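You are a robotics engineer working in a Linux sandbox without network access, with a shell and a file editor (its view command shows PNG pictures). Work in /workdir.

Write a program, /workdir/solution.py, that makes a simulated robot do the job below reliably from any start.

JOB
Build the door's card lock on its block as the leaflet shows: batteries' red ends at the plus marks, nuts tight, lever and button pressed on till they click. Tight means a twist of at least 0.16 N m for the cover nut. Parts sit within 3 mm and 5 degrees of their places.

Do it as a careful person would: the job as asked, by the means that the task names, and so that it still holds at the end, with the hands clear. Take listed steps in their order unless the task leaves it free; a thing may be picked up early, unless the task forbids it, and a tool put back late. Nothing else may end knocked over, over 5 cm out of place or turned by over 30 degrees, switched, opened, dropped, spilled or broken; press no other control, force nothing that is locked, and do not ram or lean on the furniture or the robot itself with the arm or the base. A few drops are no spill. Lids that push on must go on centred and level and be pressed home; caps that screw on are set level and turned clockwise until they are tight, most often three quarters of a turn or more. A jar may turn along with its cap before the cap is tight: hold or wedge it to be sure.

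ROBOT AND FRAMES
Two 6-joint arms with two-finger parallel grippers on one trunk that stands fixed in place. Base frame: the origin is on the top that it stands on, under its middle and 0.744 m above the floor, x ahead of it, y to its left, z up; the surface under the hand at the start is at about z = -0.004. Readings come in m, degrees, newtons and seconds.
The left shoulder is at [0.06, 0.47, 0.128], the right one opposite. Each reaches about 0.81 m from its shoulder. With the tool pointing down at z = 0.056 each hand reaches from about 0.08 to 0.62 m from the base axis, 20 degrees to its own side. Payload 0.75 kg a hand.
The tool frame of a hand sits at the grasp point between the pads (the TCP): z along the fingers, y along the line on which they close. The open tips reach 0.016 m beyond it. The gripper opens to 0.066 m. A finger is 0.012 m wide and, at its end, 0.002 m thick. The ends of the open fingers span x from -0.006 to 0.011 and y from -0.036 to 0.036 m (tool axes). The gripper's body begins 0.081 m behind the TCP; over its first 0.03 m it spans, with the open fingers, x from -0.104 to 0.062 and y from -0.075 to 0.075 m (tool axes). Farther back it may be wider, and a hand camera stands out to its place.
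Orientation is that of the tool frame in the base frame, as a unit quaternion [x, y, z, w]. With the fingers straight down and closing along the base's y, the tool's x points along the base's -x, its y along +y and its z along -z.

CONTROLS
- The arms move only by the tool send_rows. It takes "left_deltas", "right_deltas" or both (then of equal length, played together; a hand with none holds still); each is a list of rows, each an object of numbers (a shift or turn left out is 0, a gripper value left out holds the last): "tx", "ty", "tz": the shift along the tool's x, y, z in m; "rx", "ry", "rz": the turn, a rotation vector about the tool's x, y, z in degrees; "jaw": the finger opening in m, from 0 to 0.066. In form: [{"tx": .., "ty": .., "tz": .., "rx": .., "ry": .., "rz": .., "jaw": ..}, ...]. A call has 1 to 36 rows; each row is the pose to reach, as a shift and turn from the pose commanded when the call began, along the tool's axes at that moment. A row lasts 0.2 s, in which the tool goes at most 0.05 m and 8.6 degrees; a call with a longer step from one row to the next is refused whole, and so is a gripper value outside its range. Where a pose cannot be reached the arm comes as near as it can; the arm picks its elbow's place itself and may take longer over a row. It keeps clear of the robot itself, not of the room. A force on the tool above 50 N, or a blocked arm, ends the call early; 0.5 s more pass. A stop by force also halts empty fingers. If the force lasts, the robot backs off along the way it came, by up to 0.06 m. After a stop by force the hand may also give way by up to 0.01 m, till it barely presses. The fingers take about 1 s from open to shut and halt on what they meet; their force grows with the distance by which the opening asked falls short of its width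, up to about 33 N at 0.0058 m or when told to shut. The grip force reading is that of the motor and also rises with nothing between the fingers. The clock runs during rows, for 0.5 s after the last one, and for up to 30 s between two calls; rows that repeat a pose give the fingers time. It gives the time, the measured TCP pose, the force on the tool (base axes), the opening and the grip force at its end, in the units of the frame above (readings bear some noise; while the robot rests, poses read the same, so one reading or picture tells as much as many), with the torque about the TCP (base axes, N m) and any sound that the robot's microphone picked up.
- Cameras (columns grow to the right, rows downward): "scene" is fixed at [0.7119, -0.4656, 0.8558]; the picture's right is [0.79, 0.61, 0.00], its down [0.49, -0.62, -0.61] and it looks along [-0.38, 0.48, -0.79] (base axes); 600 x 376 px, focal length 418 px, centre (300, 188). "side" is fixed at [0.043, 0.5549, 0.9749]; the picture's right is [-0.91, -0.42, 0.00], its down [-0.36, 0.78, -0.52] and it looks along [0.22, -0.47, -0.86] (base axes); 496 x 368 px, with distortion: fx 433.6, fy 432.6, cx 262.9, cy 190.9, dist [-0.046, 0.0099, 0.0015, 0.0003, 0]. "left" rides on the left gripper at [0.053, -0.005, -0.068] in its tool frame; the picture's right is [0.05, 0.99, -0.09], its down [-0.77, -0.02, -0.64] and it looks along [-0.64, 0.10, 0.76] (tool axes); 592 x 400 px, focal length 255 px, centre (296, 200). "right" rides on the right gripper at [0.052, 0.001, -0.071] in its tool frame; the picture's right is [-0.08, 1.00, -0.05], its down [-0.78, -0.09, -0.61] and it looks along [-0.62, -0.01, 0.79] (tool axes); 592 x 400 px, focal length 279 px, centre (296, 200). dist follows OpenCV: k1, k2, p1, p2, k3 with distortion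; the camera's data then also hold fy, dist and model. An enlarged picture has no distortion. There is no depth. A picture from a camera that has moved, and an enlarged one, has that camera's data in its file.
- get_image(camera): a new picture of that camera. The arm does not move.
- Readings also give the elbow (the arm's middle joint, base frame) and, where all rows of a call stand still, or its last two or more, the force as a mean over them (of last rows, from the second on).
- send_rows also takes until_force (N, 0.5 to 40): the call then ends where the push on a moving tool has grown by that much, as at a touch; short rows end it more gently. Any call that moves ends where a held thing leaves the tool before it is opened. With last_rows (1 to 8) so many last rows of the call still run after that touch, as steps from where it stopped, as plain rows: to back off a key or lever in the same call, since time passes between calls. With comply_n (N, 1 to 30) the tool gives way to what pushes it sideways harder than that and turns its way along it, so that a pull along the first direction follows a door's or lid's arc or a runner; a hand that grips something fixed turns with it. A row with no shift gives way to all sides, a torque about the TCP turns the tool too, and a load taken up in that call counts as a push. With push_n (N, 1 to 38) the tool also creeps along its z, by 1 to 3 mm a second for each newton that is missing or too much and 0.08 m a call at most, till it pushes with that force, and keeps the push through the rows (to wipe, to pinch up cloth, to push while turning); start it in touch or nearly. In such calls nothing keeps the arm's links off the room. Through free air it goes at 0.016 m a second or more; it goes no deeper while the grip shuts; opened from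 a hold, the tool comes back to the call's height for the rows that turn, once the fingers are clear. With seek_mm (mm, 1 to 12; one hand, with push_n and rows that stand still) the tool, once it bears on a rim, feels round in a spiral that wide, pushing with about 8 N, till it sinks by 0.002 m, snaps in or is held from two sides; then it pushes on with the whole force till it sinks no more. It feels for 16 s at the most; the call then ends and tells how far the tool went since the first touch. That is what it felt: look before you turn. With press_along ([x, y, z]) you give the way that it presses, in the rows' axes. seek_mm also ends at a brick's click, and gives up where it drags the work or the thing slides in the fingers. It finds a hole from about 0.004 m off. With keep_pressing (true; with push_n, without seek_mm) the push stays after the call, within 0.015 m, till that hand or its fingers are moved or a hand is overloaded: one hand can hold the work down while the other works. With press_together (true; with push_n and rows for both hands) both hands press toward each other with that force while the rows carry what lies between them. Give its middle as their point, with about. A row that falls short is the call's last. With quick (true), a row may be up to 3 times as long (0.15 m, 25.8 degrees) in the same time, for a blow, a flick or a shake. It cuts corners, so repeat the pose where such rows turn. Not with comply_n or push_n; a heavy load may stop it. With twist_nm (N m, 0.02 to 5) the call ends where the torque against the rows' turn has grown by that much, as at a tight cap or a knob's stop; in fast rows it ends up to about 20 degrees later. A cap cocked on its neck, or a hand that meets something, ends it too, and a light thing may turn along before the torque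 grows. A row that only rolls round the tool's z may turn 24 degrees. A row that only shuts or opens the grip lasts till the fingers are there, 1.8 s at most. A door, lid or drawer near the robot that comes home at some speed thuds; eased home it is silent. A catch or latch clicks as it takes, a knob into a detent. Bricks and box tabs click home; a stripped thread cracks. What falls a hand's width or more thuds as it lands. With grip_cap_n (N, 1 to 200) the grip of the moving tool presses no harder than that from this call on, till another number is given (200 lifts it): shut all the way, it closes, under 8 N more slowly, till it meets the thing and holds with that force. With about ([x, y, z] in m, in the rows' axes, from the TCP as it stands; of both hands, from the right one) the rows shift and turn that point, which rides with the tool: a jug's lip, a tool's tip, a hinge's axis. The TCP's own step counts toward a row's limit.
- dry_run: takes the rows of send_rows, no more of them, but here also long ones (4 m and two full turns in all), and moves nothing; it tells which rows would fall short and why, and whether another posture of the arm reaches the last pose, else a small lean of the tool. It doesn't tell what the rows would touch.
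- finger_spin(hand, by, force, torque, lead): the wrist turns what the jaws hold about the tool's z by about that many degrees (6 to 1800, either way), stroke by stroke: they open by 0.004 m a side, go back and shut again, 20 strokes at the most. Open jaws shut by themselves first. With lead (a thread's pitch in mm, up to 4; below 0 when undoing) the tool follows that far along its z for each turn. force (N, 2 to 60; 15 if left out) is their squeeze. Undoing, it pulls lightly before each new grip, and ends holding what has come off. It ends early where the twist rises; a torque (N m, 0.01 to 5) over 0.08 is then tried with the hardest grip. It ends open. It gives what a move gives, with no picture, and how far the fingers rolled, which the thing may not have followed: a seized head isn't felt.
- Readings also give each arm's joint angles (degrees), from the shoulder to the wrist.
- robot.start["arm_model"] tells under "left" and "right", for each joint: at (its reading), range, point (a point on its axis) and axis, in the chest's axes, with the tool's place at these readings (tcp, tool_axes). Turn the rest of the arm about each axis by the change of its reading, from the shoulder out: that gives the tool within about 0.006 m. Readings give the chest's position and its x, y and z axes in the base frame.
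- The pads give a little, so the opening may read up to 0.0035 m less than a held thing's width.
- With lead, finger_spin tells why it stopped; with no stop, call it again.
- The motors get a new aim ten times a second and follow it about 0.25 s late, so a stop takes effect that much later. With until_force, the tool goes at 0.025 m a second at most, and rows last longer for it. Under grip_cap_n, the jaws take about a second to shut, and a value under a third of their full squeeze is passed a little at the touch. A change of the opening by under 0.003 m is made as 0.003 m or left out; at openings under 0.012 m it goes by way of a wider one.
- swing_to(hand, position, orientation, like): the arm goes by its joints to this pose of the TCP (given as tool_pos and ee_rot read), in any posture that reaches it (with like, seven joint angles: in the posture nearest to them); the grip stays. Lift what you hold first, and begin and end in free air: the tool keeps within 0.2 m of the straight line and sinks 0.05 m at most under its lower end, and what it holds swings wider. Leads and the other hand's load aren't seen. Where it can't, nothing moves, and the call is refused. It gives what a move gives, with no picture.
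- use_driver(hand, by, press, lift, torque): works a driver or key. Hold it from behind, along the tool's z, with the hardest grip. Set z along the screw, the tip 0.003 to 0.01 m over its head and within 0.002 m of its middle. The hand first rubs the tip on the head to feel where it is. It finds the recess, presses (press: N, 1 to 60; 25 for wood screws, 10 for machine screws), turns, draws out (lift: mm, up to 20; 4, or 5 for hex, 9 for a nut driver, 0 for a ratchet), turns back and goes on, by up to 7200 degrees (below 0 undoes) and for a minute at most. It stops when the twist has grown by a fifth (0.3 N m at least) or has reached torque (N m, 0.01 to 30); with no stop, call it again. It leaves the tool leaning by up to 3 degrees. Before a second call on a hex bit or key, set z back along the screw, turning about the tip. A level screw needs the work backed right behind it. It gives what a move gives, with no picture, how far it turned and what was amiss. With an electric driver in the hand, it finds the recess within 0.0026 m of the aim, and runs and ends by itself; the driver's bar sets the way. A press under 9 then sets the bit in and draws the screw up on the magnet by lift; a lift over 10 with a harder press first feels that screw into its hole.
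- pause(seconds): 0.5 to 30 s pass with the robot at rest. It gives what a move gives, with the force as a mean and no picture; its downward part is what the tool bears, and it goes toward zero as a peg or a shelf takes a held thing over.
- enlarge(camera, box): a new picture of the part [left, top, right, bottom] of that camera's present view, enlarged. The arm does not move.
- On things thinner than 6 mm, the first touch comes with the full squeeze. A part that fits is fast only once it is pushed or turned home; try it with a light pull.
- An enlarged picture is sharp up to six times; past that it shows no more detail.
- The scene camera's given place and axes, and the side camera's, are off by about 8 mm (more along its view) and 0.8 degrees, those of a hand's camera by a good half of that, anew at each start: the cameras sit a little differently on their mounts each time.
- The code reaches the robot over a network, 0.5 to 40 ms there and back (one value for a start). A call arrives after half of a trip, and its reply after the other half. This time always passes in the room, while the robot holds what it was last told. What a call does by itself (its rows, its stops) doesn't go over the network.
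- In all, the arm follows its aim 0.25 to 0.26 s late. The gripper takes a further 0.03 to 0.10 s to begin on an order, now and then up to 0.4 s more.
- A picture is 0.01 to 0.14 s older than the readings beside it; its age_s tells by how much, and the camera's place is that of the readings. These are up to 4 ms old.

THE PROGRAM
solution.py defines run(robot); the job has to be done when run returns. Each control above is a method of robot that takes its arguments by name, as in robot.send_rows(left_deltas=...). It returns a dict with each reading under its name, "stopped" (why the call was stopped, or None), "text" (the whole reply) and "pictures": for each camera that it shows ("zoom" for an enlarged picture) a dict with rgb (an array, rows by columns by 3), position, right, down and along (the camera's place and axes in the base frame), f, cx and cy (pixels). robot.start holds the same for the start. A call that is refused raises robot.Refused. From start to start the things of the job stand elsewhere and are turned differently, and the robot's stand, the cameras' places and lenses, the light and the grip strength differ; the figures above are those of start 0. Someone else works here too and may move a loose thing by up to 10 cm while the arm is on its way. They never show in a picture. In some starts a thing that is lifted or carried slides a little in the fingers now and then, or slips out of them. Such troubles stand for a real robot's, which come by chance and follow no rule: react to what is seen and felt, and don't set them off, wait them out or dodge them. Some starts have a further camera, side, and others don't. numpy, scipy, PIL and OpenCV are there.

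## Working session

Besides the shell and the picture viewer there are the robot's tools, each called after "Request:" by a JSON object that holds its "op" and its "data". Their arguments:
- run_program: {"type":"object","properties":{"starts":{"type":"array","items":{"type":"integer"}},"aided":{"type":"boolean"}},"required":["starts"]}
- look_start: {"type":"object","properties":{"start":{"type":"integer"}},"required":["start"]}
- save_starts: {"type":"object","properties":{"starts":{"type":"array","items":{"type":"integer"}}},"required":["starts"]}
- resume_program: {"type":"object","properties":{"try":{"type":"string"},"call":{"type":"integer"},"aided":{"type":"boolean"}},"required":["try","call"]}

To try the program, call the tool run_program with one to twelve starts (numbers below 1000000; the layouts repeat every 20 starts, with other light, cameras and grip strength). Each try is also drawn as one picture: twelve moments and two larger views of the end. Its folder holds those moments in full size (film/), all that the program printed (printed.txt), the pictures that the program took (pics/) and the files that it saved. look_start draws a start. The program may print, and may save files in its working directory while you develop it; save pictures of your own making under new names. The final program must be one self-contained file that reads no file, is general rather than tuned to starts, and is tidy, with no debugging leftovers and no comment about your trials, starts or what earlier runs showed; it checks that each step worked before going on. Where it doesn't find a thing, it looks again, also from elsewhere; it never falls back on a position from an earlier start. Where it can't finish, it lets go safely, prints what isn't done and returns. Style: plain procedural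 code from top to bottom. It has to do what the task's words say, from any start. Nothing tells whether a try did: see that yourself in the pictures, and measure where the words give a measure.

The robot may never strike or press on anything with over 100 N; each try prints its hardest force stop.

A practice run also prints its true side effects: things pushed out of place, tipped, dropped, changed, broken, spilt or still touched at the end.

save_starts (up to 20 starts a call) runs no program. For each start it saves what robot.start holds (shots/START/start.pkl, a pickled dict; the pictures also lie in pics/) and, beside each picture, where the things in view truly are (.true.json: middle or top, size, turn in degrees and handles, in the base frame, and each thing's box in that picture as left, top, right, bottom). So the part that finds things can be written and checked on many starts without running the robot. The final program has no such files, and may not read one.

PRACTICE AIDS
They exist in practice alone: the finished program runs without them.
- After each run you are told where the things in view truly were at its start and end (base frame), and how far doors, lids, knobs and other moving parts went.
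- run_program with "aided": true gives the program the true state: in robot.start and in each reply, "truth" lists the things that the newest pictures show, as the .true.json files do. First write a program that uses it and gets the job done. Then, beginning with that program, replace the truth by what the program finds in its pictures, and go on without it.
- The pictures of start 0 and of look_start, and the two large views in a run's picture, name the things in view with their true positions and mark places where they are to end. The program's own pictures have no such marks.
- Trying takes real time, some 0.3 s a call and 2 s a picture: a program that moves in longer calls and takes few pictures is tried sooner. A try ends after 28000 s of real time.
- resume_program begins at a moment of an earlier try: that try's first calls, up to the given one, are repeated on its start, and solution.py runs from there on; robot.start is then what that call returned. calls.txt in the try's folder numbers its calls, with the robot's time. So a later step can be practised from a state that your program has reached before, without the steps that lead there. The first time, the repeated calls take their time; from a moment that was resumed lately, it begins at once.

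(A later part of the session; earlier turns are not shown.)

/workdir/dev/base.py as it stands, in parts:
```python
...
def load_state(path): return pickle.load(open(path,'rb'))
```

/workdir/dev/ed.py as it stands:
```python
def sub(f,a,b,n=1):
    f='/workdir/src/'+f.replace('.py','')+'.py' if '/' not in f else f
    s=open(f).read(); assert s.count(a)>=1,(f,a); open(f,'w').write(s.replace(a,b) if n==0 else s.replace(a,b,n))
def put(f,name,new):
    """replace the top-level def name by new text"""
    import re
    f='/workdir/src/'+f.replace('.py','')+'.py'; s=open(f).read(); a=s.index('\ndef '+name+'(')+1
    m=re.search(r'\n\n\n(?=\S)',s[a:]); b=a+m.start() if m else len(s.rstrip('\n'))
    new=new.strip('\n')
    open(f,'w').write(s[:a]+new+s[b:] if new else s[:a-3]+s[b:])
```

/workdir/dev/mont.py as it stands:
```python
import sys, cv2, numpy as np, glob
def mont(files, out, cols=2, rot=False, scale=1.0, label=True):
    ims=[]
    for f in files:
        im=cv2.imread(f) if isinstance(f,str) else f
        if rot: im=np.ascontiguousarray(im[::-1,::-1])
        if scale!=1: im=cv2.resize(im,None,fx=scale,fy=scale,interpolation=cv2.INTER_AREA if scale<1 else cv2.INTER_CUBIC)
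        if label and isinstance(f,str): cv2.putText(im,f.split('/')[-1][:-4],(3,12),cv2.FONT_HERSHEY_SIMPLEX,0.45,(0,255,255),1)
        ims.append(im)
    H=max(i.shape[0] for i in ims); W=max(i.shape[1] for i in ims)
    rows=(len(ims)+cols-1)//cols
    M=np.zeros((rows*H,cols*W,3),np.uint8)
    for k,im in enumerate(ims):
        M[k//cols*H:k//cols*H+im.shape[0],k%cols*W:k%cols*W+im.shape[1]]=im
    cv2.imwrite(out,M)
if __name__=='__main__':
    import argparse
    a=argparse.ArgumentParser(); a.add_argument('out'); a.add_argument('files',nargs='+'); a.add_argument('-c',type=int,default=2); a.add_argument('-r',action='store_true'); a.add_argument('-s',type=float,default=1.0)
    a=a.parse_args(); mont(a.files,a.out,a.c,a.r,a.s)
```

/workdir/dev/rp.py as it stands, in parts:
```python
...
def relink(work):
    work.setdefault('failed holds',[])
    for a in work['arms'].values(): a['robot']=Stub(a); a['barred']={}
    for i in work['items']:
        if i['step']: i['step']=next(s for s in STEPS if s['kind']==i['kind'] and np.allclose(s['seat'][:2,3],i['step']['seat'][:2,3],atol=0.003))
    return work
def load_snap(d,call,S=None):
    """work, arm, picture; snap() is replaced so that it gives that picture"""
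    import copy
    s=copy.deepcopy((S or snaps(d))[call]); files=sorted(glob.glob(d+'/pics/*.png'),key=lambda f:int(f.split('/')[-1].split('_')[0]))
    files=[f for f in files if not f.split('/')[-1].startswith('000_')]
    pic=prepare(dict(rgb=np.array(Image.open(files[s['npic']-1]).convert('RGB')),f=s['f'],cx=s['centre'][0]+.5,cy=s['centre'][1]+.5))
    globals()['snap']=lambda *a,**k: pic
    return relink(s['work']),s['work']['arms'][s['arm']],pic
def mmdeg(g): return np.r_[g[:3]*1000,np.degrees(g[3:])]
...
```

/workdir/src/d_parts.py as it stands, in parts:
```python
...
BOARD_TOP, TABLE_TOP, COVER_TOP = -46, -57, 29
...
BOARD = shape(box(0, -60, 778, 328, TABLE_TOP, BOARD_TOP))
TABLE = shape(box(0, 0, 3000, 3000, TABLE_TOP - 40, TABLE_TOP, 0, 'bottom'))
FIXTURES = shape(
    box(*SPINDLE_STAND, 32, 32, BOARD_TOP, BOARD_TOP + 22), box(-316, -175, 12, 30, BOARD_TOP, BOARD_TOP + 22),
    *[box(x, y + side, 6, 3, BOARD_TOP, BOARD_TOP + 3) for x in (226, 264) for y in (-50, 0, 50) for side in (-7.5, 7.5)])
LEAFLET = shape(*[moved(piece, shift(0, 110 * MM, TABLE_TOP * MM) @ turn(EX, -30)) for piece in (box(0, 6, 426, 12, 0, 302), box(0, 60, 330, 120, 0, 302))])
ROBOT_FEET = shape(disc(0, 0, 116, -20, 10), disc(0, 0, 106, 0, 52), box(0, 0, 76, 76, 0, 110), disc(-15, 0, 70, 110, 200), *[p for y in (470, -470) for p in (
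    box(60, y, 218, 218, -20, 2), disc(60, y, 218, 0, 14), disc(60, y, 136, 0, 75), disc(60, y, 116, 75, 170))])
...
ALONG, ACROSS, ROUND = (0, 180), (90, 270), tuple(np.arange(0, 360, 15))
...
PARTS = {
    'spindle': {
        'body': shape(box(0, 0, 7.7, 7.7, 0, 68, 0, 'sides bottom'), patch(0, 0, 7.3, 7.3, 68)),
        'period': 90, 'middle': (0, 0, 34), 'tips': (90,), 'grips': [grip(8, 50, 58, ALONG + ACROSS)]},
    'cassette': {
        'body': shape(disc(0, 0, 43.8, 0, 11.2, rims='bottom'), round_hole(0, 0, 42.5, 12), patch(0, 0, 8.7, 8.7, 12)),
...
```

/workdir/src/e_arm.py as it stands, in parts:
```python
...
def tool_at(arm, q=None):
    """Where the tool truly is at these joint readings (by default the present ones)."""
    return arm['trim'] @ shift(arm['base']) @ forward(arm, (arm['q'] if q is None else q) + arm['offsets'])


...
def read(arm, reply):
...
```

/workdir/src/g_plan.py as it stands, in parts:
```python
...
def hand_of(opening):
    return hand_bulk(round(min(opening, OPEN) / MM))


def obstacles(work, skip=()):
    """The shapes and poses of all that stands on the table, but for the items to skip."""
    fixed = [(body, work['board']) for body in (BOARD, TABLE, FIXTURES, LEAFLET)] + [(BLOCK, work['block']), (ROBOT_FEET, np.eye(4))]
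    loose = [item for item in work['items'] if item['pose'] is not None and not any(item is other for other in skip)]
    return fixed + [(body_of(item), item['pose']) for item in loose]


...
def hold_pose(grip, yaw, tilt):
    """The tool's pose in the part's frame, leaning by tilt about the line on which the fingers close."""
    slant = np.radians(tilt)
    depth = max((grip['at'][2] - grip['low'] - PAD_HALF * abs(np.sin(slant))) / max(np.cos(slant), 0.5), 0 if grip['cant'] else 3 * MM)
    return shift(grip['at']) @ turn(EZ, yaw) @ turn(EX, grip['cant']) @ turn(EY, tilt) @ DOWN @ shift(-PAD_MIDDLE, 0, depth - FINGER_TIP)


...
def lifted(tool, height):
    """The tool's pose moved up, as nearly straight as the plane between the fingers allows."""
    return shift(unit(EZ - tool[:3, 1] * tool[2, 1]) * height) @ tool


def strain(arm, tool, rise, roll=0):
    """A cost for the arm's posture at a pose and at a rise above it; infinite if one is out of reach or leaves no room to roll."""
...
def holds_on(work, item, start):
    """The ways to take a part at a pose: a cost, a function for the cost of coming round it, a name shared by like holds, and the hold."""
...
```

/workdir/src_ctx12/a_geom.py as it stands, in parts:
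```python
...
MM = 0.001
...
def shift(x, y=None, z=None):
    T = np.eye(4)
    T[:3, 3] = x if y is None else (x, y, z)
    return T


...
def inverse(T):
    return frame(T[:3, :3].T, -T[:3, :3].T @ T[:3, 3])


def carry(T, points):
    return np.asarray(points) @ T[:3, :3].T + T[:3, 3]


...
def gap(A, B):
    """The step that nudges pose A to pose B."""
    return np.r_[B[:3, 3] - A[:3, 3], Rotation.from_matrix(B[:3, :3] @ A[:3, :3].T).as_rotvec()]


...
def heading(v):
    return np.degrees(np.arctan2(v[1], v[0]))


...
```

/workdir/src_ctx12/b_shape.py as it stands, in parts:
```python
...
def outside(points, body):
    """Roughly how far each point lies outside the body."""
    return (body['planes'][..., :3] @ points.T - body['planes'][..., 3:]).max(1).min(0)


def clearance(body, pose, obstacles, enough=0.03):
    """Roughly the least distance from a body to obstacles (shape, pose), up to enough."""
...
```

View /workdir/runs/052_start138/film.png

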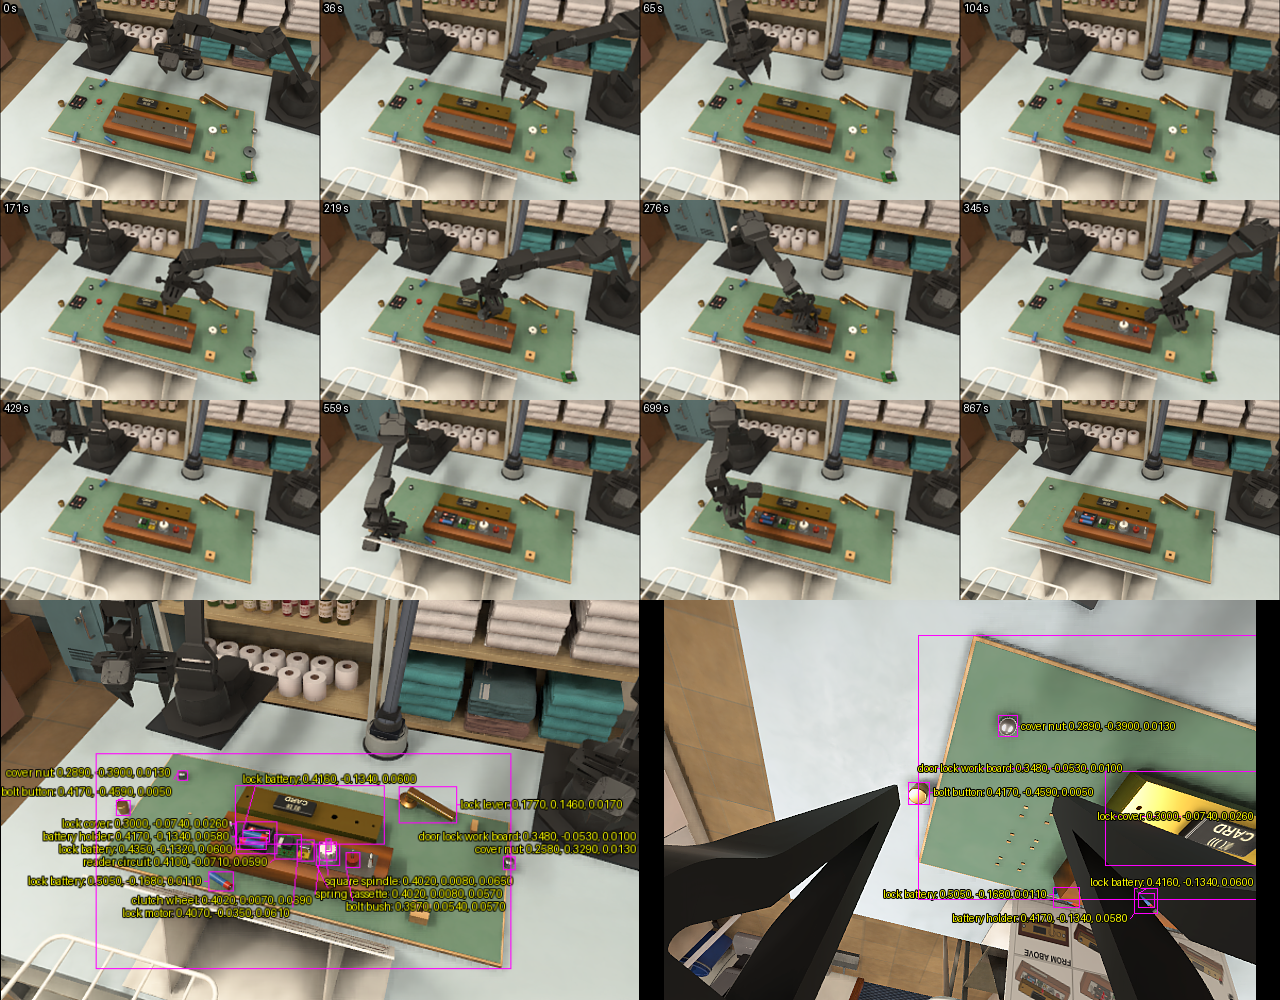

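```bash
cd /workdir && grep -H "plan battery" runs/04*_start{98,118}/log.txt runs/*_start78/log.txt | cut -c1-200; cat > dev/t8.py <<'E'
exec(open('/workdir/dev/rp.py').read())
for f in [sorted(glob.glob('runs/052_start138/state_*_9.pkl'))[1],glob.glob('runs/043_start118/state_*_9.pkl')[0]]:
    work=relink(load_state(f)); item=next(i for i in work['items'] if i['kind']=='battery' and not i['step'])
    p=inverse(work['block'])@item['pose']; print(f,p[:3,3]*1000,heading(p[:3,0]),mmdeg(gap(work['block'],work['board'])))
    things=obstacles(work,[item]); names=['board','table','fix','leaflet','block','feet']+[i['kind'] for i in work['items'] if i is not item]
    R=[]
    for cost,coming,name,(arm,grip,hold) in holds_on(work,item,item['pose']):
        if cost==np.inf: continue
        T=item['pose']@hold; hand=hand_of(grip['width']+6.5*MM)
        c=[min(clearance(hand,lifted(T,h),[t],7*MM) for h in(0,.006,.02,.045,.08))*1000 for t in things]
        R.append((min(c[2:]),name,round(cost,1),round(heading(hold[:3,1])),{n:round(x,1) for n,x in zip(names,c) if x<6}))
    for r in sorted(R,key=lambda r:-r[0])[:8]: print(r)
E
python3 dev/t8.py
```

```text
runs/041_start98/log.txt:[315 479s] plan battery right w 14.0 tilt 0 direct q [ 35. -12. 146.  -4.  44.  38.] cpu 0.1
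runs/041_start98/log.txt:[351 535s] plan battery right w 14.0 tilt 16 direct q [20. 44. 63. -2. 78.  7.] cpu 0.1
runs/041_start98/log.txt:[490 606s] plan battery right w 14.0 tilt 8 ('via', array([ 0.21, -0.  ,  0.  ])) q [ 35.  41.  67.   3.  65. -45.] cpu 29.4
runs/041_start98/log.txt:[512 670s] plan battery right w 14.0 tilt 0 direct q [ 74.  34.  80.  -3.  64. 112.] cpu 0.1
runs/043_start118/log.txt:[312 479s] plan battery right w 14.0 tilt 0 direct q [ 35. -11. 146.  -3.  44.  37.] cpu 0.1
runs/043_start118/log.txt:[342 528s] plan battery right w 14.0 tilt 16 direct q [20. 44. 62. -3. 79.  7.] cpu 0.1
runs/043_start118/log.txt:[404 601s] plan battery right w 50.0 tilt 8 ('via', array([ 0.21, -0.  ,  0.  ])) q [  34.   47.   56.    2.   81. -135.] cpu 9.4
runs/043_start118/log.txt:[425 644s] plan battery right w 14.0 tilt 0 direct q [ 74.  34.  80.  -3.  65. 112.] cpu 0.2
runs/038_start78/log.txt:[247 489s] plan battery right w 14.0 tilt 0 direct q [  36.  -13.  147.   -4.   45. -142.] cpu 0.2
runs/038_start78/log.txt:[282 552s] plan battery right w 14.0 tilt 16 direct q [20. 43. 64. -3. 77.  7.] cpu 0.1
runs/038_start78/log.txt:[307 596s] plan battery right w 14.0 tilt 0 direct q [ 45.  28.  78.  -2.  71. -42.] cpu 0.2
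runs/038_start78/log.txt:[337 651s] plan battery right w 14.0 tilt 0 direct q [ 71.  36.  76.  -3.  66. -26.] cpu 0.3
runs/038_start78/log.txt:[350 676s] plan battery NONE [ 0.5  -0.17  0.  ] tilt 0 cpu 20.3
runs/038_start78/log.txt:[352 700s] plan battery NONE [ 0.5  -0.17  0.  ] tilt 0 cpu 20.1
runs/038_start78/log.txt:[354 723s] plan battery NONE [ 0.5  -0.17  0.  ] tilt 0 cpu 19.8
runs/038_start78/log.txt:[356 746s] plan battery NONE [ 0.5  -0.17  0.  ] tilt 0 cpu 19.3
runs/052_start138/state_426_9.pkl [129.    84.65 -45.87] 161.03218040344157 [0. 0. 0. 0. 0. 0.]
(np.float64(-0.8179528694688687), (0, 180, 5, 'right'), np.float64(0.0), -90, {'board': np.float64(2.6), 'leaflet': np.float64(-0.8), 'block': np.float64(-0.4)})
(np.float64(-0.8282360489856311), (-8, 90, 1, 'right'), np.float64(0.3), 180, {'board': np.float64(3.1), 'leaflet': np.float64(-0.8), 'block': np.float64(1.0)})
(np.float64(-0.9142956053290168), (-8, 0, 5, 'right'), np.float64(0.1), 90, {'board': np.float64(2.6), 'leaflet': np.float64(1.8), 'block': np.float64(-0.9)})
(np.float64(-1.385003640323859), (8, 0, 0, 'right'), np.float64(0.6), 90, {'board': np.float64(3.4), 'leaflet': np.float64(-1.4), 'block': np.float64(-1.2)})
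(np.float64(-1.687827969247664), (-8, 180, 0, 'right'), np.float64(0.3), -90, {'board': np.float64(3.3), 'leaflet': np.float64(0.7), 'block': np.float64(-1.7)})
(np.float64(-1.9812002389513959), (8, 180, 5, 'right'), np.float64(0.1), -90, {'board': np.float64(2.7), 'leaflet': np.float64(3.1), 'block': np.float64(-2.0)})
(np.float64(-2.5066532461337636), (0, 0, 5, 'right'), np.float64(0.1), 90, {'board': np.float64(2.6), 'leaflet': np.float64(-2.5), 'block': np.float64(0.9)})
(np.float64(-2.6747684414110986), (0, 90, 1, 'right'), np.float64(0.0), 180, {'board': np.float64(3.1), 'block': np.float64(-2.7)})
runs/043_start118/state_376_9.pkl [129.67  83.4  -45.95] 160.80817858662775 [0. 0. 0. 0. 0. 0.]
(np.float64(0.08943472419977588), (-8, 90, 1, 'right'), np.float64(0.3), 180, {'board': np.float64(3.0), 'leaflet': np.float64(0.2), 'block': np.float64(0.1)})
(np.float64(-0.8507104419012355), (0, 180, 5, 'right'), np.float64(0.0), -90, {'board': np.float64(2.5), 'leaflet': np.float64(0.2), 'block': np.float64(-0.9)})
(np.float64(-1.5476483496807552), (0, 0, 5, 'right'), np.float64(0.1), 90, {'board': np.float64(2.5), 'leaflet': np.float64(-1.5), 'block': np.float64(-0.2)})
(np.float64(-1.615974622189556), (8, 0, 0, 'right'), np.float64(0.5), 90, {'board': np.float64(3.3), 'leaflet': np.float64(-0.4), 'block': np.float64(-1.6)})
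(np.float64(-1.8147230798721825), (-8, 0, 5, 'right'), np.float64(0.1), 90, {'board': np.float64(2.5), 'leaflet': np.float64(2.8), 'block': np.float64(-1.8)})
(np.float64(-2.680649803654615), (-8, 180, 0, 'right'), np.float64(0.3), -90, {'board': np.float64(3.2), 'leaflet': np.float64(1.7), 'block': np.float64(-2.7)})
(np.float64(-2.8246129139938656), (8, 180, 5, 'right'), np.float64(0.1), -90, {'board': np.float64(2.6), 'leaflet': np.float64(4.1), 'block': np.float64(-2.8)})
(np.float64(-3.308210194054348), (-16, 180, 0, 'right'), np.float64(3.0), -90, {'board': np.float64(2.5), 'leaflet': np.float64(-3.3), 'block': np.float64(-1.1)})
```

```bash
cd /workdir && sed -n 562,612p runs/052_start140/log.txt | cut -c1-190; ls runs/052_start140/o07[5-8]*; rm -f v/a.png; python3 dev/mont.py v/a.png runs/052_start140/o07[5-8]*_m_* -c 3 -s 0.7
```

```text
[748 1151s]   jaw 66.0 -> 66.0 tips 32.2 F [ 2.4  3.7 -3.1]
[749 1154s]   feel  err [-0.24 -0.11  0.61 -0.15  0.14  0.04] F [ 1.7  0.9 -4.1] z 140.5
[750 1154s]  lock share 0.28/0.55 trim [ 3.92  0.24  0.78 -0.01  0.03  0.22]
[750 1154s] SEATED nut share 0.67/0.71 score 0.66 off [-0.23  0.05  0.02 -0.06 -0.08  0.  ] False
[750 1154s] STEP 12 nut cpu 77
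[751 1157s]   jaw 30.0 -> 30.0 tips 73.5 F [ 2.4  2.5 -2.7]
[753 1157s] plan nut right w 20.0 tilt -56 ('via', array([0.24, 0.  , 0.01])) q [ -21.   27.  133.   63.   77. -163.] cpu 0.8
[755 1166s]   travel right err [ 1.33 -0.46 -1.76  0.04 -0.16 -0.07] q [ -21.   18.  134.   62.   81. -155.] took 10
[756 1166s]  measure nut True share 0.49 moved [ 1.06 -0.4   0.09  1.62  0.09  1.27] tilt 126.7 rest -0.1
[757 1168s]   glide err [ 0.1  -0.05  0.06 -0.17 -0.16 -0.07] F [-3.5  0.9  3.8] z 32.4
[758 1168s]  measure nut True share 0.42 moved [-0.01  0.07  0.12  0.21  0.01  0.29] tilt 126.9 rest -0.0
[759 1171s]   glide err [ 1.73  0.35 12.28 -0.1   0.75 -0.7 ] F [-16.4   0.7  43.7] z 25.5
[760 1172s]    reply send_rows {} stopped in row 6 (right hand): the force on the tool passed its limit at 54 N (the readings are from after the stop); the commanded pose is now the measured
[760 1172s]   glide err [ 2.53  0.04 13.89  0.56  1.34 -0.92] F [-0.5  1.   6.5] z 27.1
[760 1172s] TROUBLE the hand met something ['do_step', 'bring', 'take_hold', 'settle']
[761 1173s]   jaw 33.1 -> 33.1 tips -38.1 F [ 0.1 -0.3  5.4]
[762 1176s]   feel  err [-1.61  1.38  2.77 -0.22 -0.23  0.44] F [ 0.4  0.4 -5.6] z 75.0
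[762 1176s] STEP 12 nut cpu 79
[764 1176s] plan nut right w 20.0 tilt -56 ('via', array([0.24, 0.  , 0.01])) q [ -21.   29.  131.   62.   79. -163.] cpu 0.9
[766 1180s]   travel right err [-1.23  0.1  -5.73  0.1  -0.1   0.61] q [ -21.   20.  132.   61.   83. -156.] took 4
[767 1180s]  measure nut True share 0.49 moved [ 0.13 -0.03 -0.18  0.02  0.   -0.34] tilt 126.9 rest -0.2
[768 1182s]   glide err [ 0.41 -0.79 -1.85 -0.02 -0.29  0.26] F [-4.   1.2  3.1] z 30.4
[769 1182s]  measure nut True share 0.46 moved [-0.03  0.16  0.2   0.04  0.    0.34] tilt 127.0 rest -0.0
[770 1184s]    reply send_rows {} stopped in row 7 (right hand): the force on the tool passed its limit at 50 N (the readings are from after the stop); the commanded pose is now the measured
[770 1184s]   glide err [ 2.04 -0.99 13.88  0.33  0.77 -0.7 ] F [-0.3  0.8  5.6] z 27.1
[770 1184s] TROUBLE the hand met something ['do_step', 'bring', 'take_hold', 'settle']
[771 1185s]   jaw 33.1 -> 33.1 tips -38.3 F [-0.5 -0.1  5. ]
[772 1188s]   feel  err [-2.39  0.62  1.73  0.25 -0.01  0.17] F [ 0.   0.7 -5.3] z 73.8
[772 1188s] STEP 12 nut cpu 81
[848 1188s] plan nut right w 20.0 tilt -76 ('via', array([0.23, 0.01, 0.02])) q [   3.    2.  136.   33.   46. -115.] cpu 8.1
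[850 1202s]   travel right err [-0.54  0.27 -1.96  0.04 -0.11  0.05] q [   3.   -5.  133.   29.   55. -108.] took 14
[851 1202s]  measure nut True share 0.61 moved [-0.17 -1.21  0.47 -1.46 -0.1  -0.31] tilt 125.5 rest 0.6
[852 1204s]   glide err [ 0.04 -0.29 -0.15  0.22  0.37  0.41] F [-0.2 -0.6  4.6] z 42.5
[853 1204s]  measure nut True share 0.47 moved [-0.11  0.95 -0.33  2.01  0.12 -0.25] tilt 127.5 rest 0.1
[854 1207s]   glide err [ 0.34  0.72  0.65 -0.29 -0.12  0.02] F [ 0.9 -0.5  2.9] z 20.0
[855 1209s]   jaw 0.0 -> 19.2 tips -50.9 F [ 1.6 -0.1  4.1]
[856 1211s]   feel  err [-0.05  0.22  0.7   0.09  0.22  0.14] F [ 0.8  0.4 -5.9] z 31.8
[857 1213s]   glide err [ 0.58 -0.03  0.81 -0.03  0.15  0.11] F [ 0.5  0.1 -4.8] z 67.9
[858 1213s]  held share 0.35/0.39 open 19.2 moved [ 0.27  0.07  0.47  0.18  0.26 -0.22]
[859 1219s]   travel right err [-2.39 -0.19 -2.38 -0.43  0.73  0.29] q [ 71.  45.  54.  -3.  93. -22.] took 6
[860 1219s]  held share 0.39/0.40 open 19.2 moved [ 0.04  0.03 -0.04  0.57 -0.28  0.23]
[861 1221s]   glide err [ 2.36 -0.79  1.13  0.34 -0.13 -0.29] F [0.3 1.  3.4] z 34.9
[862 1223s]   feel  err [ 0.74 -0.42  0.36 -0.04 -0.07 -0.33] F [3.8 7.1 5.9] z 26.6
[863 1224s]   relax moved [ 0.  -0.1  0.  -0.   0.   0. ] F [ 0.6 -0.9  0.4]
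[864 1225s]   jaw 25.0 -> 25.0 tips -41.3 F [ 1.4  2.7 -0.7]
[865 1227s]   feel  err [-0.13  0.03 -0.11  0.19 -0.09 -0.14] F [ 1.7  5.2 -4.3] z 40.5
[866 1228s]   glide err [-0.24 -0.37 -0.9  -0.01 -0.04 -0.16] F [ 0.8  2.9 -4.7] z 41.7
[868 1231s]   glide err [ 0.12 -0.17  1.7   0.08 -0.01 -0.11] F [ 0.5  3.6 -4.4] z 76.3
[868 1231s] plan nut right w 20.0 tilt -56 ('via', array([0.24, 0.  , 0.01])) q [ 62.  21. 108.  42.  25. -65.] cpu 1.3
[869 1236s]   travel right err [ 1.59 -0.59 -1.1  -0.08 -0.31  0.59] q [ 61.  16. 105.  34.  31. -56.] took 5
[870 1236s]  measure nut True share 0.37 moved [ 2.74 -1.8  -0.58 -4.49 -0.25 -0.58] tilt 85.5 rest -0.4
runs/052_start140/o0750_c.jpg
runs/052_start140/o0750_c_nut.jpg
runs/052_start140/o0756_m_nut.jpg
runs/052_start140/o0758_m_nut.jpg
runs/052_start140/o0767_m_nut.jpg
runs/052_start140/o0769_m_nut.jpg
```

View /workdir/v/a.png

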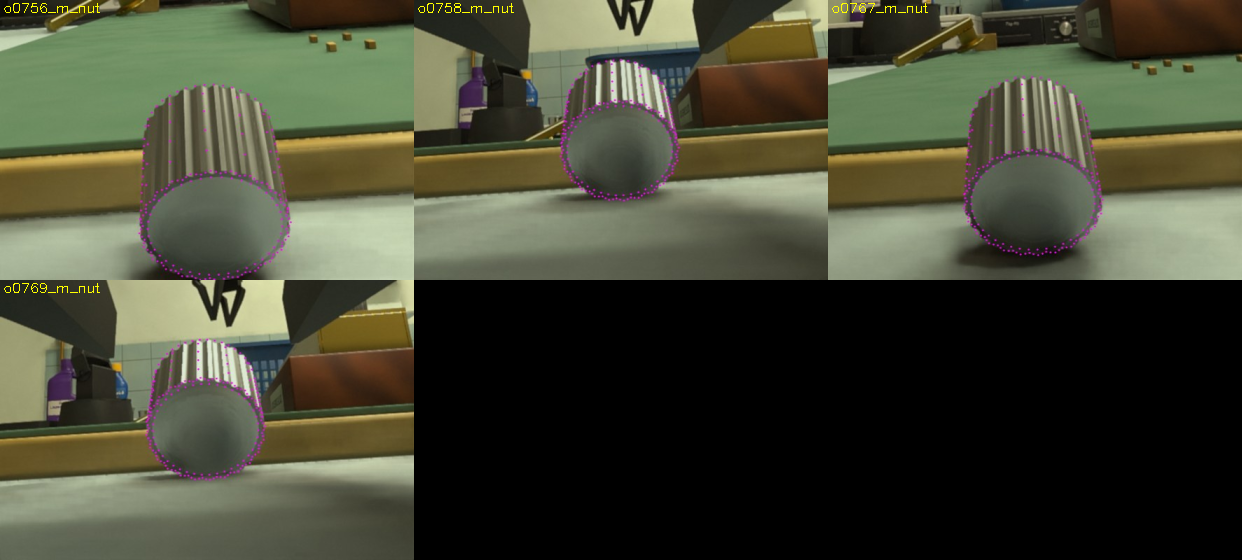

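```bash
cd /workdir && cat src/b_shape.py | sed -n '/^def outside/,$p'; cat > dev/t9.py <<'E'
exec(open('/workdir/dev/rp.py').read())
work,arm,pic=load_snap('runs/052_start140',758); item=next(i for i in work['items'] if i['kind']=='nut' and not i['step'])
things=obstacles(work,[item]); names=['board','table','fix','leaflet','block','feet']+[i['kind'] for i in work['items'] if i is not item]
T0=tool_at(arm); print('nut in board',(inverse(work['board'])@item['pose'])[:3,3]*1000,'tool',inverse(work['board'])@T0)
for z in(32.4,25.5,13.2):
    T=shift(0,0,z*MM-T0[2,3])@T0; hand=hand_of(0.033)
    print(z,{n:round(clearance(hand,T,[t],40*MM)*1000,1) for n,t in zip(names,things[:6])})
    P=carry(inverse(work['board'])@T,hand['points'])*1000; k=P[:,2].argsort()[:4]; print(P[k],hand['points'][k]*1000)
print(mmdeg(gap(work['board'],work['block'])))
E
python3 dev/t9.py; grep -h "plan nut" runs/04*_start{100,120}/log.txt runs/*_start80/log.txt| cut -c1-170
```

```text
def outside(points, body):
    """Roughly how far each point lies outside the body."""
    return (body['planes'][..., :3] @ points.T - body['planes'][..., 3:]).max(1).min(0)


def clearance(body, pose, obstacles, enough=0.03):
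    """Roughly the least distance from a body to obstacles (shape, pose), up to enough."""
    for other, place in obstacles:
        T = inverse(place) @ pose
        if np.linalg.norm(carry(T, body['middle']) - other['middle']) < body['radius'] + other['radius'] + enough:
            for points, solid in ((carry(T, body['points']), other), (carry(inverse(T), other['points']), body)):
                near = (np.abs(points - solid['middle']) < solid['extent'] + max(enough, 0)).all(1)
                enough = outside(points[near], solid).min(initial=enough)
    return enough


def hidden(points, eye, body, margin=0.0):
    """Which points the body hides from the eye, all in the body's frame."""
    normals, reach = body['planes'][..., :3], body['planes'][..., 3] - body['slack'][:, None] + margin
    at_eye = (normals @ eye - reach)[..., None]
    at_point = normals @ points.T - reach[..., None]
    cross = at_eye / (at_eye - at_point + 1e-15)
    enter = np.where(at_eye > 0, np.where(at_point > 0, 2, cross), 0).max(1)
    leave = np.where((at_eye <= 0) & (at_point > 0), cross, 1).min(1)
    return (enter < leave).any(0)


def outline(body, eye):
    """The body's edges as seen from the eye: points, directions and which samples show."""
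    rows = body['edges']
    points, along, normal_a, normal_b, radius = rows[:, 0:3], rows[:, 3:6], rows[:, 6:9], rows[:, 9:12], rows[:, 12]
    sight = eye - points
    sight -= along * (sight * along).sum(1, keepdims=True)
    far = np.maximum(np.linalg.norm(sight, axis=1), 1e-6)
    sight /= far[:, None]
    facing_a, facing_b = (normal_a * sight).sum(1), (normal_b * sight).sum(1)
    out = np.cross(along, sight)
    out *= np.where((out * (normal_a + normal_b)).sum(1) < 0, -1, 1)[:, None]
    rod = ~normal_a.any(1)
    shows = np.where(radius == 0, np.maximum(facing_a, facing_b) > 0.03, rod | (facing_a * facing_b < 0))
    shows &= far > 1.2 * np.abs(radius)
    graze = np.clip(radius / far, -1, 1)
    points = points + radius[:, None] * (out * np.sqrt(1 - graze ** 2)[:, None] + sight * graze[:, None])
    shows[shows] = ~hidden(points[shows], eye, body)
    return points, along, shows

nut in board [ 410.67 -105.92  -40.6 ] tool [[ 0.33 -0.   -0.94  0.43]
 [ 0.   -1.    0.01 -0.11]
 [-0.94 -0.   -0.33 -0.02]
 [ 0.    0.    0.    1.  ]]
32.4 {'board': np.float64(23.8), 'table': np.float64(-5.1), 'fix': 40.0, 'leaflet': 40.0, 'block': 40.0, 'feet': np.float64(40.0)}
[[ 511.78 -119.96  -62.1 ]
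 [ 511.79 -118.23  -62.1 ]
 [ 511.79 -116.51  -62.09]
 [ 511.8  -114.79  -62.09]] [[ 68.    13.79 -64.  ]
 [ 68.    12.07 -64.  ]
 [ 68.    10.34 -64.  ]
 [ 68.     8.62 -64.  ]]
25.5 {'board': np.float64(23.8), 'table': np.float64(-12.0), 'fix': 40.0, 'leaflet': 40.0, 'block': 40.0, 'feet': np.float64(40.0)}
[[ 511.78 -119.96  -69.  ]
 [ 511.79 -118.23  -69.  ]
 [ 511.79 -116.51  -68.99]
 [ 511.8  -114.79  -68.99]] [[ 68.    13.79 -64.  ]
 [ 68.    12.07 -64.  ]
 [ 68.    10.34 -64.  ]
 [ 68.     8.62 -64.  ]]
13.2 {'board': np.float64(23.8), 'table': np.float64(-19.9), 'fix': 40.0, 'leaflet': 40.0, 'block': 40.0, 'feet': np.float64(40.0)}
[[ 511.78 -119.96  -81.3 ]
 [ 511.79 -118.23  -81.3 ]
 [ 511.79 -116.51  -81.29]
 [ 511.8  -114.79  -81.29]] [[ 68.    13.79 -64.  ]
 [ 68.    12.07 -64.  ]
 [ 68.    10.34 -64.  ]
 [ 68.     8.62 -64.  ]]
[-2.14 -0.05  0.    0.    0.   -0.45]
[425 742s] plan nut right w 20.0 tilt 0 direct q [ 46.  15. 112.   1.  52.  50.] cpu 0.4
[593 960s] plan nut right w 20.0 tilt -76 ('via', array([0.23, 0.01, 0.02])) q [   4.    1.  136.   31.   46. -113.] cpu 14.1
[612 1012s] plan nut right w 20.0 tilt -56 ('via', array([0.24, 0.  , 0.01])) q [ 62.  21. 109.  42.  24. -64.] cpu 1.6
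[614 1018s] plan nut right w 20.0 tilt -56 ('via', array([0.24, 0.  , 0.01])) q [ 61.  21. 108.  42.  25. -66.] cpu 1.7
[632 1055s] plan nut left w 20.0 tilt 0 direct q [  69.   35.   77.    3.   65. -138.] cpu 0.0
[441 740s] plan nut right w 20.0 tilt 0 direct q [ 46.  14. 112.   1.  52.  49.] cpu 0.3
[563 963s] plan nut right w 20.0 tilt -84 ('via', array([0.23, 0.01, 0.01])) q [ 19.   4. 129.   4.  51.  17.] cpu 3.7
[575 970s] plan nut right w 20.0 tilt 48 ('via', array([0.24, 0.  , 0.  ])) q [-10.  10. 136.  52.  56.  39.] cpu 1.7
[594 1011s] plan nut left w 20.0 tilt 0 direct q [69. 35. 76.  4. 65. 28.] cpu 0.1
```

```bash
cd /workdir && sed -n '1,/^def outside/p' src/b_shape.py; python3 - <<'E'
exec(open('/workdir/dev/base.py').read())
for n in 'BLOCK BOARD TABLE FIXTURES LEAFLET ROBOT_FEET'.split():
    b=globals()[n]; print(n,(b['middle']-b['extent'])*1000,(b['middle']+b['extent'])*1000,len(b['points']))
for n,p in PARTS.items():
    b=p['body']; print(n,(b['middle']-b['extent'])*1000,(b['middle']+b['extent'])*1000,len(b['points']))
E
```

```text
# ---------------------------------------------------------------- shapes
# A shape is a list of pieces.  A piece has edge samples, each a row of: point, direction, the normals of the two
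# faces that meet there, radius of rounding.  A solid piece also has the planes that bound it.  Sizes in mm.

def edge_rows(points, along, normal_a, normal_b, radius):
    rows = np.zeros((len(points), 13))
    rows[:, 0:3], rows[:, 3:6], rows[:, 6:9], rows[:, 9:12] = np.asarray(points) * MM, along, normal_a, normal_b
    rows[:, 12] = radius * MM
    return rows


def line(a, b, normal_a, normal_b, radius=0.0):
    a, b = np.asarray(a, float), np.asarray(b, float)
    length = np.linalg.norm(b - a)
    n = int(np.clip(3.2 * np.sqrt(np.round(length)), 2, 60))
    points = a + np.outer((np.arange(n) + 0.7) / (n + 0.4), b - a)
    return edge_rows(points, unit(b - a), normal_a, normal_b, radius)


def rim(corners, z, face=EZ, radius=0.0, flat=False):
    """The edges round a face, corners given anticlockwise; flat for a print or a hole on the face."""
    rows = []
    for a, b in zip(corners, np.roll(corners, -1, 0)):
        out = unit(np.array([b[1] - a[1], a[0] - b[0], 0.0]))
        rows.append(line((*a, z), (*b, z), face, face if flat else out, radius))
    return np.vstack(rows)


def ring(x, y, size, z, face=EZ, radius=0.0, flat=False):
    n = int(10 * np.sqrt(np.round(size + 2 * radius)))
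    a = np.arange(n) * 2 * np.pi / n
    out = np.c_[np.cos(a), np.sin(a), 0 * a]
    return edge_rows(out * size / 2 + (x, y, z), np.cross(EZ, out), face, face if flat else out, radius)


def rectangle(x, y, length, width):
    return np.array([[1, -1], [1, 1], [-1, 1], [-1, -1]]) * (length / 2, width / 2) + (x, y)


def prism_planes(normals, reach, z0, z1):
    sides = np.c_[normals, np.zeros(len(normals)), np.asarray(reach) * MM]
    return np.vstack([sides, [0, 0, 1, z1 * MM], [0, 0, -1, -z0 * MM]])


def box(x, y, length, width, z0, z1, radius=0.0, rims='top bottom sides'):
    corners = rectangle(x, y, length - 2 * radius, width - 2 * radius)
    sides = np.array([-EY, EX, EY, -EX, -EY])
    rows = [np.zeros((0, 13))]
    if 'top' in rims:
        rows.append(rim(corners, z1 - radius, EZ, radius))
    if 'bottom' in rims:
        rows.append(rim(corners, z0 + radius, -EZ, radius))
    if 'sides' in rims:
        rows += [line((*c, z0 + radius), (*c, z1 - radius), sides[i], sides[i + 1], radius) for i, c in enumerate(corners)]
    reach = sides[:4, :2] @ (x, y) + np.array([width, length, width, length]) / 2
    return {'edges': np.vstack(rows), 'planes': prism_planes(sides[:4, :2], reach, z0, z1), 'slack': 0.3 + 0.6 * radius}


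def disc(x, y, size, z0, z1, radius=0.0, rims='top bottom'):
    rows = [line((x, y, z0 + radius), (x, y, z1 - radius), 0, 0, side * size / 2) for side in (1, -1)]
    if 'top' in rims:
        rows.append(ring(x, y, size - 2 * radius, z1 - radius, EZ, radius))
    if 'bottom' in rims:
        rows.append(ring(x, y, size - 2 * radius, z0 + radius, -EZ, radius))
    a = np.arange(12) * np.pi / 6
    sides = np.c_[np.cos(a), np.sin(a)]
    return {'edges': np.vstack(rows), 'planes': prism_planes(sides, sides @ (x, y) + size * 0.483, z0, z1),
            'slack': 0.2 + 0.6 * radius}


def toothed(size, root, teeth, tip_share, foot_share, z):
    """The top edge of a wheel with flat-topped teeth, one of them on the x axis."""
    a = (np.arange(teeth)[:, None] + np.array([-foot_share, -tip_share, tip_share, foot_share]) / 2) * 2 * np.pi / teeth
    corners = (np.stack([np.cos(a), np.sin(a)], -1) * np.array([root, size, size, root])[:, None] / 2).reshape(-1, 2)
    ends = np.roll(corners, -1, 0)
    along = unit(np.c_[ends - corners, np.zeros(len(ends))])
    return mark(edge_rows(np.c_[(corners + ends) / 2, np.full(len(ends), z)], along, EZ, EZ, 0))


def wedge(foot, head, edges=range(12)):
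    """The solid between two rings of four corners each.  Edges 0-3 join the rings, 4-7 lie round the foot, 8-11 the head."""
    corners = np.array([*foot, *head], float)
    faces = [(i, (i + 1) % 4, (i + 1) % 4 + 4, i + 4) for i in range(4)] + [(0, 1, 2, 3), (4, 5, 6, 7)]
    middles = np.array([corners[list(face)].mean(0) for face in faces])
    normals = unit(np.array([np.cross(corners[c] - corners[a], corners[d] - corners[b]) for a, b, c, d in faces]))
    normals *= np.sign(((middles - corners.mean(0)) * normals).sum(1))[:, None]
    joins = [(i, i + 4, i, (i - 1) % 4) for i in range(4)] + [(i + k, (i + 1) % 4 + k, i, 4 + k // 4) for k in (0, 4) for i in range(4)]
    rows = [line(corners[a], corners[b], normals[c], normals[d]) for a, b, c, d in (joins[i] for i in edges)]
    return {'edges': np.vstack([np.zeros((0, 13)), *rows]), 'planes': np.c_[normals, (middles * normals).sum(1) * MM], 'slack': 0.6}


def mark(edges):
    return {'edges': edges}


def round_hole(x, y, size, z, face=EZ):
    return mark(ring(x, y, size, z, face, flat=True))


def band(size, z):
    """A line drawn round a cylinder."""
    rows = ring(0, 0, size, z)
    rows[:, 6:9] = rows[:, 9:12]
    return mark(rows)


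def patch(x, y, length, width, z, face=EZ):
    return mark(rim(rectangle(x, y, length, width), z, face, flat=True))


def moved(piece, T):
    edges = piece['edges'].copy()
    edges[:, :12] = (edges[:, :12].reshape(-1, 3) @ T[:3, :3].T).reshape(-1, 12)
    edges[:, :3] += T[:3, 3]
    piece = dict(piece, edges=edges)
    if 'planes' in piece:
        normals = piece['planes'][:, :3] @ T[:3, :3].T
        piece['planes'] = np.c_[normals, piece['planes'][:, 3] + normals @ T[:3, 3]]
    return piece


def shape(*pieces):
    solids = [p for p in pieces if 'planes' in p]
    planes = np.tile([0, 0, 0, 1.0], (len(solids), max([len(p['planes']) for p in solids], default=1), 1))
    for i, p in enumerate(solids):
        planes[i, :len(p['planes'])] = p['planes']
    edges = np.vstack([p['edges'] for p in pieces])
    points = edges[:, :3] + edges[:, 12:] * unit(edges[:, 6:9] + edges[:, 9:12])
    middle = (points.min(0) + points.max(0)) / 2
    return {'pieces': pieces, 'edges': edges, 'points': points, 'planes': planes, 'middle': middle,
            'extent': (np.abs(edges[:, :3] - middle) + np.abs(edges[:, 12:])).max(0),
            'slack': np.array([p['slack'] * MM for p in solids]), 'radius': np.linalg.norm(points - middle, axis=1).max()}


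def joined(placed):
    """One shape of several, each given with its pose."""
    return shape(*[moved(piece, pose) for body, pose in placed for piece in body['pieces']])


def outside(points, body):
BLOCK [-170.    -55.    -44.59] [170.   55.   40.5] 1092
BOARD [-389. -224.  -57.] [389. 104. -46.] 508
TABLE [-1500. -1500.   -97.] [1500. 1500.  -97.] 240
FIXTURES [-322. -190.  -46.] [267.  66. -24.] 1192
LEAFLET [-213.  110. -117.] [213.   364.92 204.54] 1096
ROBOT_FEET [ -58.   -579.   -108.14] [169.02 579.   288.14] 3700
spindle [-3.85 -3.85  0.  ] [ 3.85  3.85 68.  ] 172
cassette [-21.9  -21.9  -21.15] [21.9  21.9  33.15] 186
bush [-12.  -12.  -11.2] [12.  12.  24.2] 144
wheel [-16.03 -16.03 -14.76] [16.03 16.03 27.5 ] 122
motor [-10.9  -19.9   -1.13] [10.9 19.9 21. ] 332
circuit [-17.8  -23.85  -0.29] [17.8  23.85 17.  ] 736
holder [-37.8  -27.05   0.  ] [37.8  27.05 15.4 ] 964
battery [-30.47  -7.    -0.03] [29.37  7.   14.  ] 155
cover [-150.15  -31.55   -0.1 ] [150.15  31.55  41.5 ] 780
nut [-10.04 -10.04  -9.03] [10.04 10.04 25.98] 336
lever [-21.   -99.55 -20.56] [21.   21.88 55.68] 420
button [-12.95 -12.95 -10.21] [12.95 12.95 33.21] 256
```

```bash
cd /workdir && cat > /tmp/e.py <<'E'
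exec(open('/workdir/dev/ed.py').read())
sub('d_parts',"TABLE_TOP - 40, TABLE_TOP, 0, 'bottom'))","TABLE_TOP - 40, TABLE_TOP))")
E
python3 /tmp/e.py; cat dev/pl.py; cat > dev/t8.py <<'E'
exec(open('/workdir/dev/rp.py').read())
f=sorted(glob.glob('runs/052_start138/state_*_9.pkl'))[1]
work=relink(load_state(f)); item=next(i for i in work['items'] if i['kind']=='battery' and not i['step'])
things=obstacles(work,[item]); arm=work['arms']['right']; R=[]
for x,cant,skew,yaw,tilt in itertools.product((-18,0,18),(-20,-13,-7,0,7,13,20),(0,10,20),(0,180),(-16,-8,0,8,16,24)):
    g=grip(14,2.5+abs(cant)/12,7,ALONG,x,cant=cant); T=item['pose']@hold_pose(g,yaw+skew,tilt)
    if strain(arm,T,.048)==np.inf: continue
    hand=hand_of((14+6.5+skew/5)*MM); R.append((round(min(clearance(hand,lifted(T,h),things[2:],7*MM) for h in(0,.02,.08))*1000,1),x,cant,skew,yaw,tilt))
for s in(0,10,20): print(sorted([r for r in R if r[3]==s],reverse=True)[:6])
R=[]
for cant,yaw,tilt in itertools.product((-8,-4,0,4,8),(90,270),range(-16,17,4)):
    g=grip(50,3,7,ACROSS,cant=cant); T=item['pose']@hold_pose(g,yaw,tilt)
    if strain(arm,T,.048)==np.inf: continue
    R.append((round(min(clearance(hand_of(.0565),lifted(T,h),things[2:],7*MM) for h in(0,.02,.08))*1000,1),cant,yaw,tilt))
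print(sorted(R,reverse=True)[:6])
g=PARTS['battery']['grips'][5]; T=item['pose']@hold_pose(g,180,0); hand=hand_of(.0205)
for b,p in things[3:5]:
    d=outside(carry(inverse(p)@T,hand['points']),b); print(hand['points'][d.argmin()]*1000,d.min())
E
python3 dev/t8.py | sed 's/np.float64//g'; rm -f v/a.png; python3 dev/mont.py v/a.png runs/052_start138/o04{18,20}_m_* runs/043_start118/o040[5-9]_m_* runs/041_start98/o049[1-5]_m_* -c 3 -s 0.7
```

```text
exec(open('/workdir/dev/rp.py').read())
import time,sys,copy
def start_state(d):
    f=sorted(glob.glob(d+'/state_*_0.pkl'),key=lambda f:int(f.split('_')[-2]))[-1]
    return relink(pickle.load(open(f,'rb')))
def simulate(work,first=0,last=15,quiet=False):
    out=[]
    for n,step in enumerate(STEPS[:last]):
        items=[i for i in work['items'] if i['kind']==step['kind'] and i['step'] is None and i['pose'] is not None]
        if not items: out.append(step['kind']+':absent'); continue
        item=items[0]; goal=goal_of(work,step)
        if n>=first:
            s=step['kind'][:4]+':'
            for k in range(5):
                p=plan_move(work,item,goal)
                if p is None: s+='NONE%s'%(item['pose'][:2,3]*1000).round(); break
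                arm,grip,hold,stop=p; c=best_move(work,item,holds_on(work,item,item['pose']),stop)[0]
                s+='%s%.0f'%(arm['name'][0].upper(),c)+('e' if grip['width']>0.045 and item['kind']=='battery' else '')
                if stop is goal: break
                seat=best_seat(work,arm,item,stop,hold,grip['width'])[1]
                item['pose']=rested(work,item['kind'],seat@lean(EZ,stop['pose'][:3,2]@seat[:3,:3]))
            out.append(s)
        item['pose'],item['step']=work['block']@step['seat'],step
    return out+[str([(a['robot'].n,getattr(a['robot'],'j',0)) for a in work['arms'].values()])]
if __name__=='__main__':
    for d in sys.argv[1:]:
        t=time.time(); print(d[-2:],' '.join(simulate(start_state(d))),'%.0fs'%(time.time()-t),flush=True)
[((0.5), 18, -7, 0, 0, 16), ((0.1), 18, 7, 0, 180, -16), ((-0.8), 18, 0, 0, 180, 0), ((-0.9), 18, 0, 0, 0, -8), ((-1.3), 18, -7, 0, 0, 8), ((-1.7), 0, 0, 0, 180, -8)]
[((-0.6), 18, 0, 10, 0, -8), ((-0.7), 18, 0, 10, 180, 8), ((-0.9), 18, 7, 10, 180, -16), ((-0.9), 18, -7, 10, 0, 16), ((-1.5), 18, 0, 10, 0, -16), ((-1.7), 18, -7, 10, 0, 8)]
[((-2.2), 18, 0, 20, 0, 0), ((-2.3), 18, 0, 20, 180, 0), ((-2.4), 18, 0, 20, 180, -8), ((-2.7), 18, 0, 20, 0, 8), ((-2.9), 0, 0, 20, 180, 8), ((-2.9), 0, 0, 20, 180, 0)]
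[((1.4), 8, 90, -4), ((0.9), -4, 90, -8), ((0.6), 4, 90, -4), ((0.6), -8, 90, -8), ((0.0), 8, 90, 0), ((-0.8), 0, 90, -8)]
[ 11.89  80.   -71.  ] -0.0008179528694688687
[-17.03 -31.03 -24.96] -0.0003590040521216295
```

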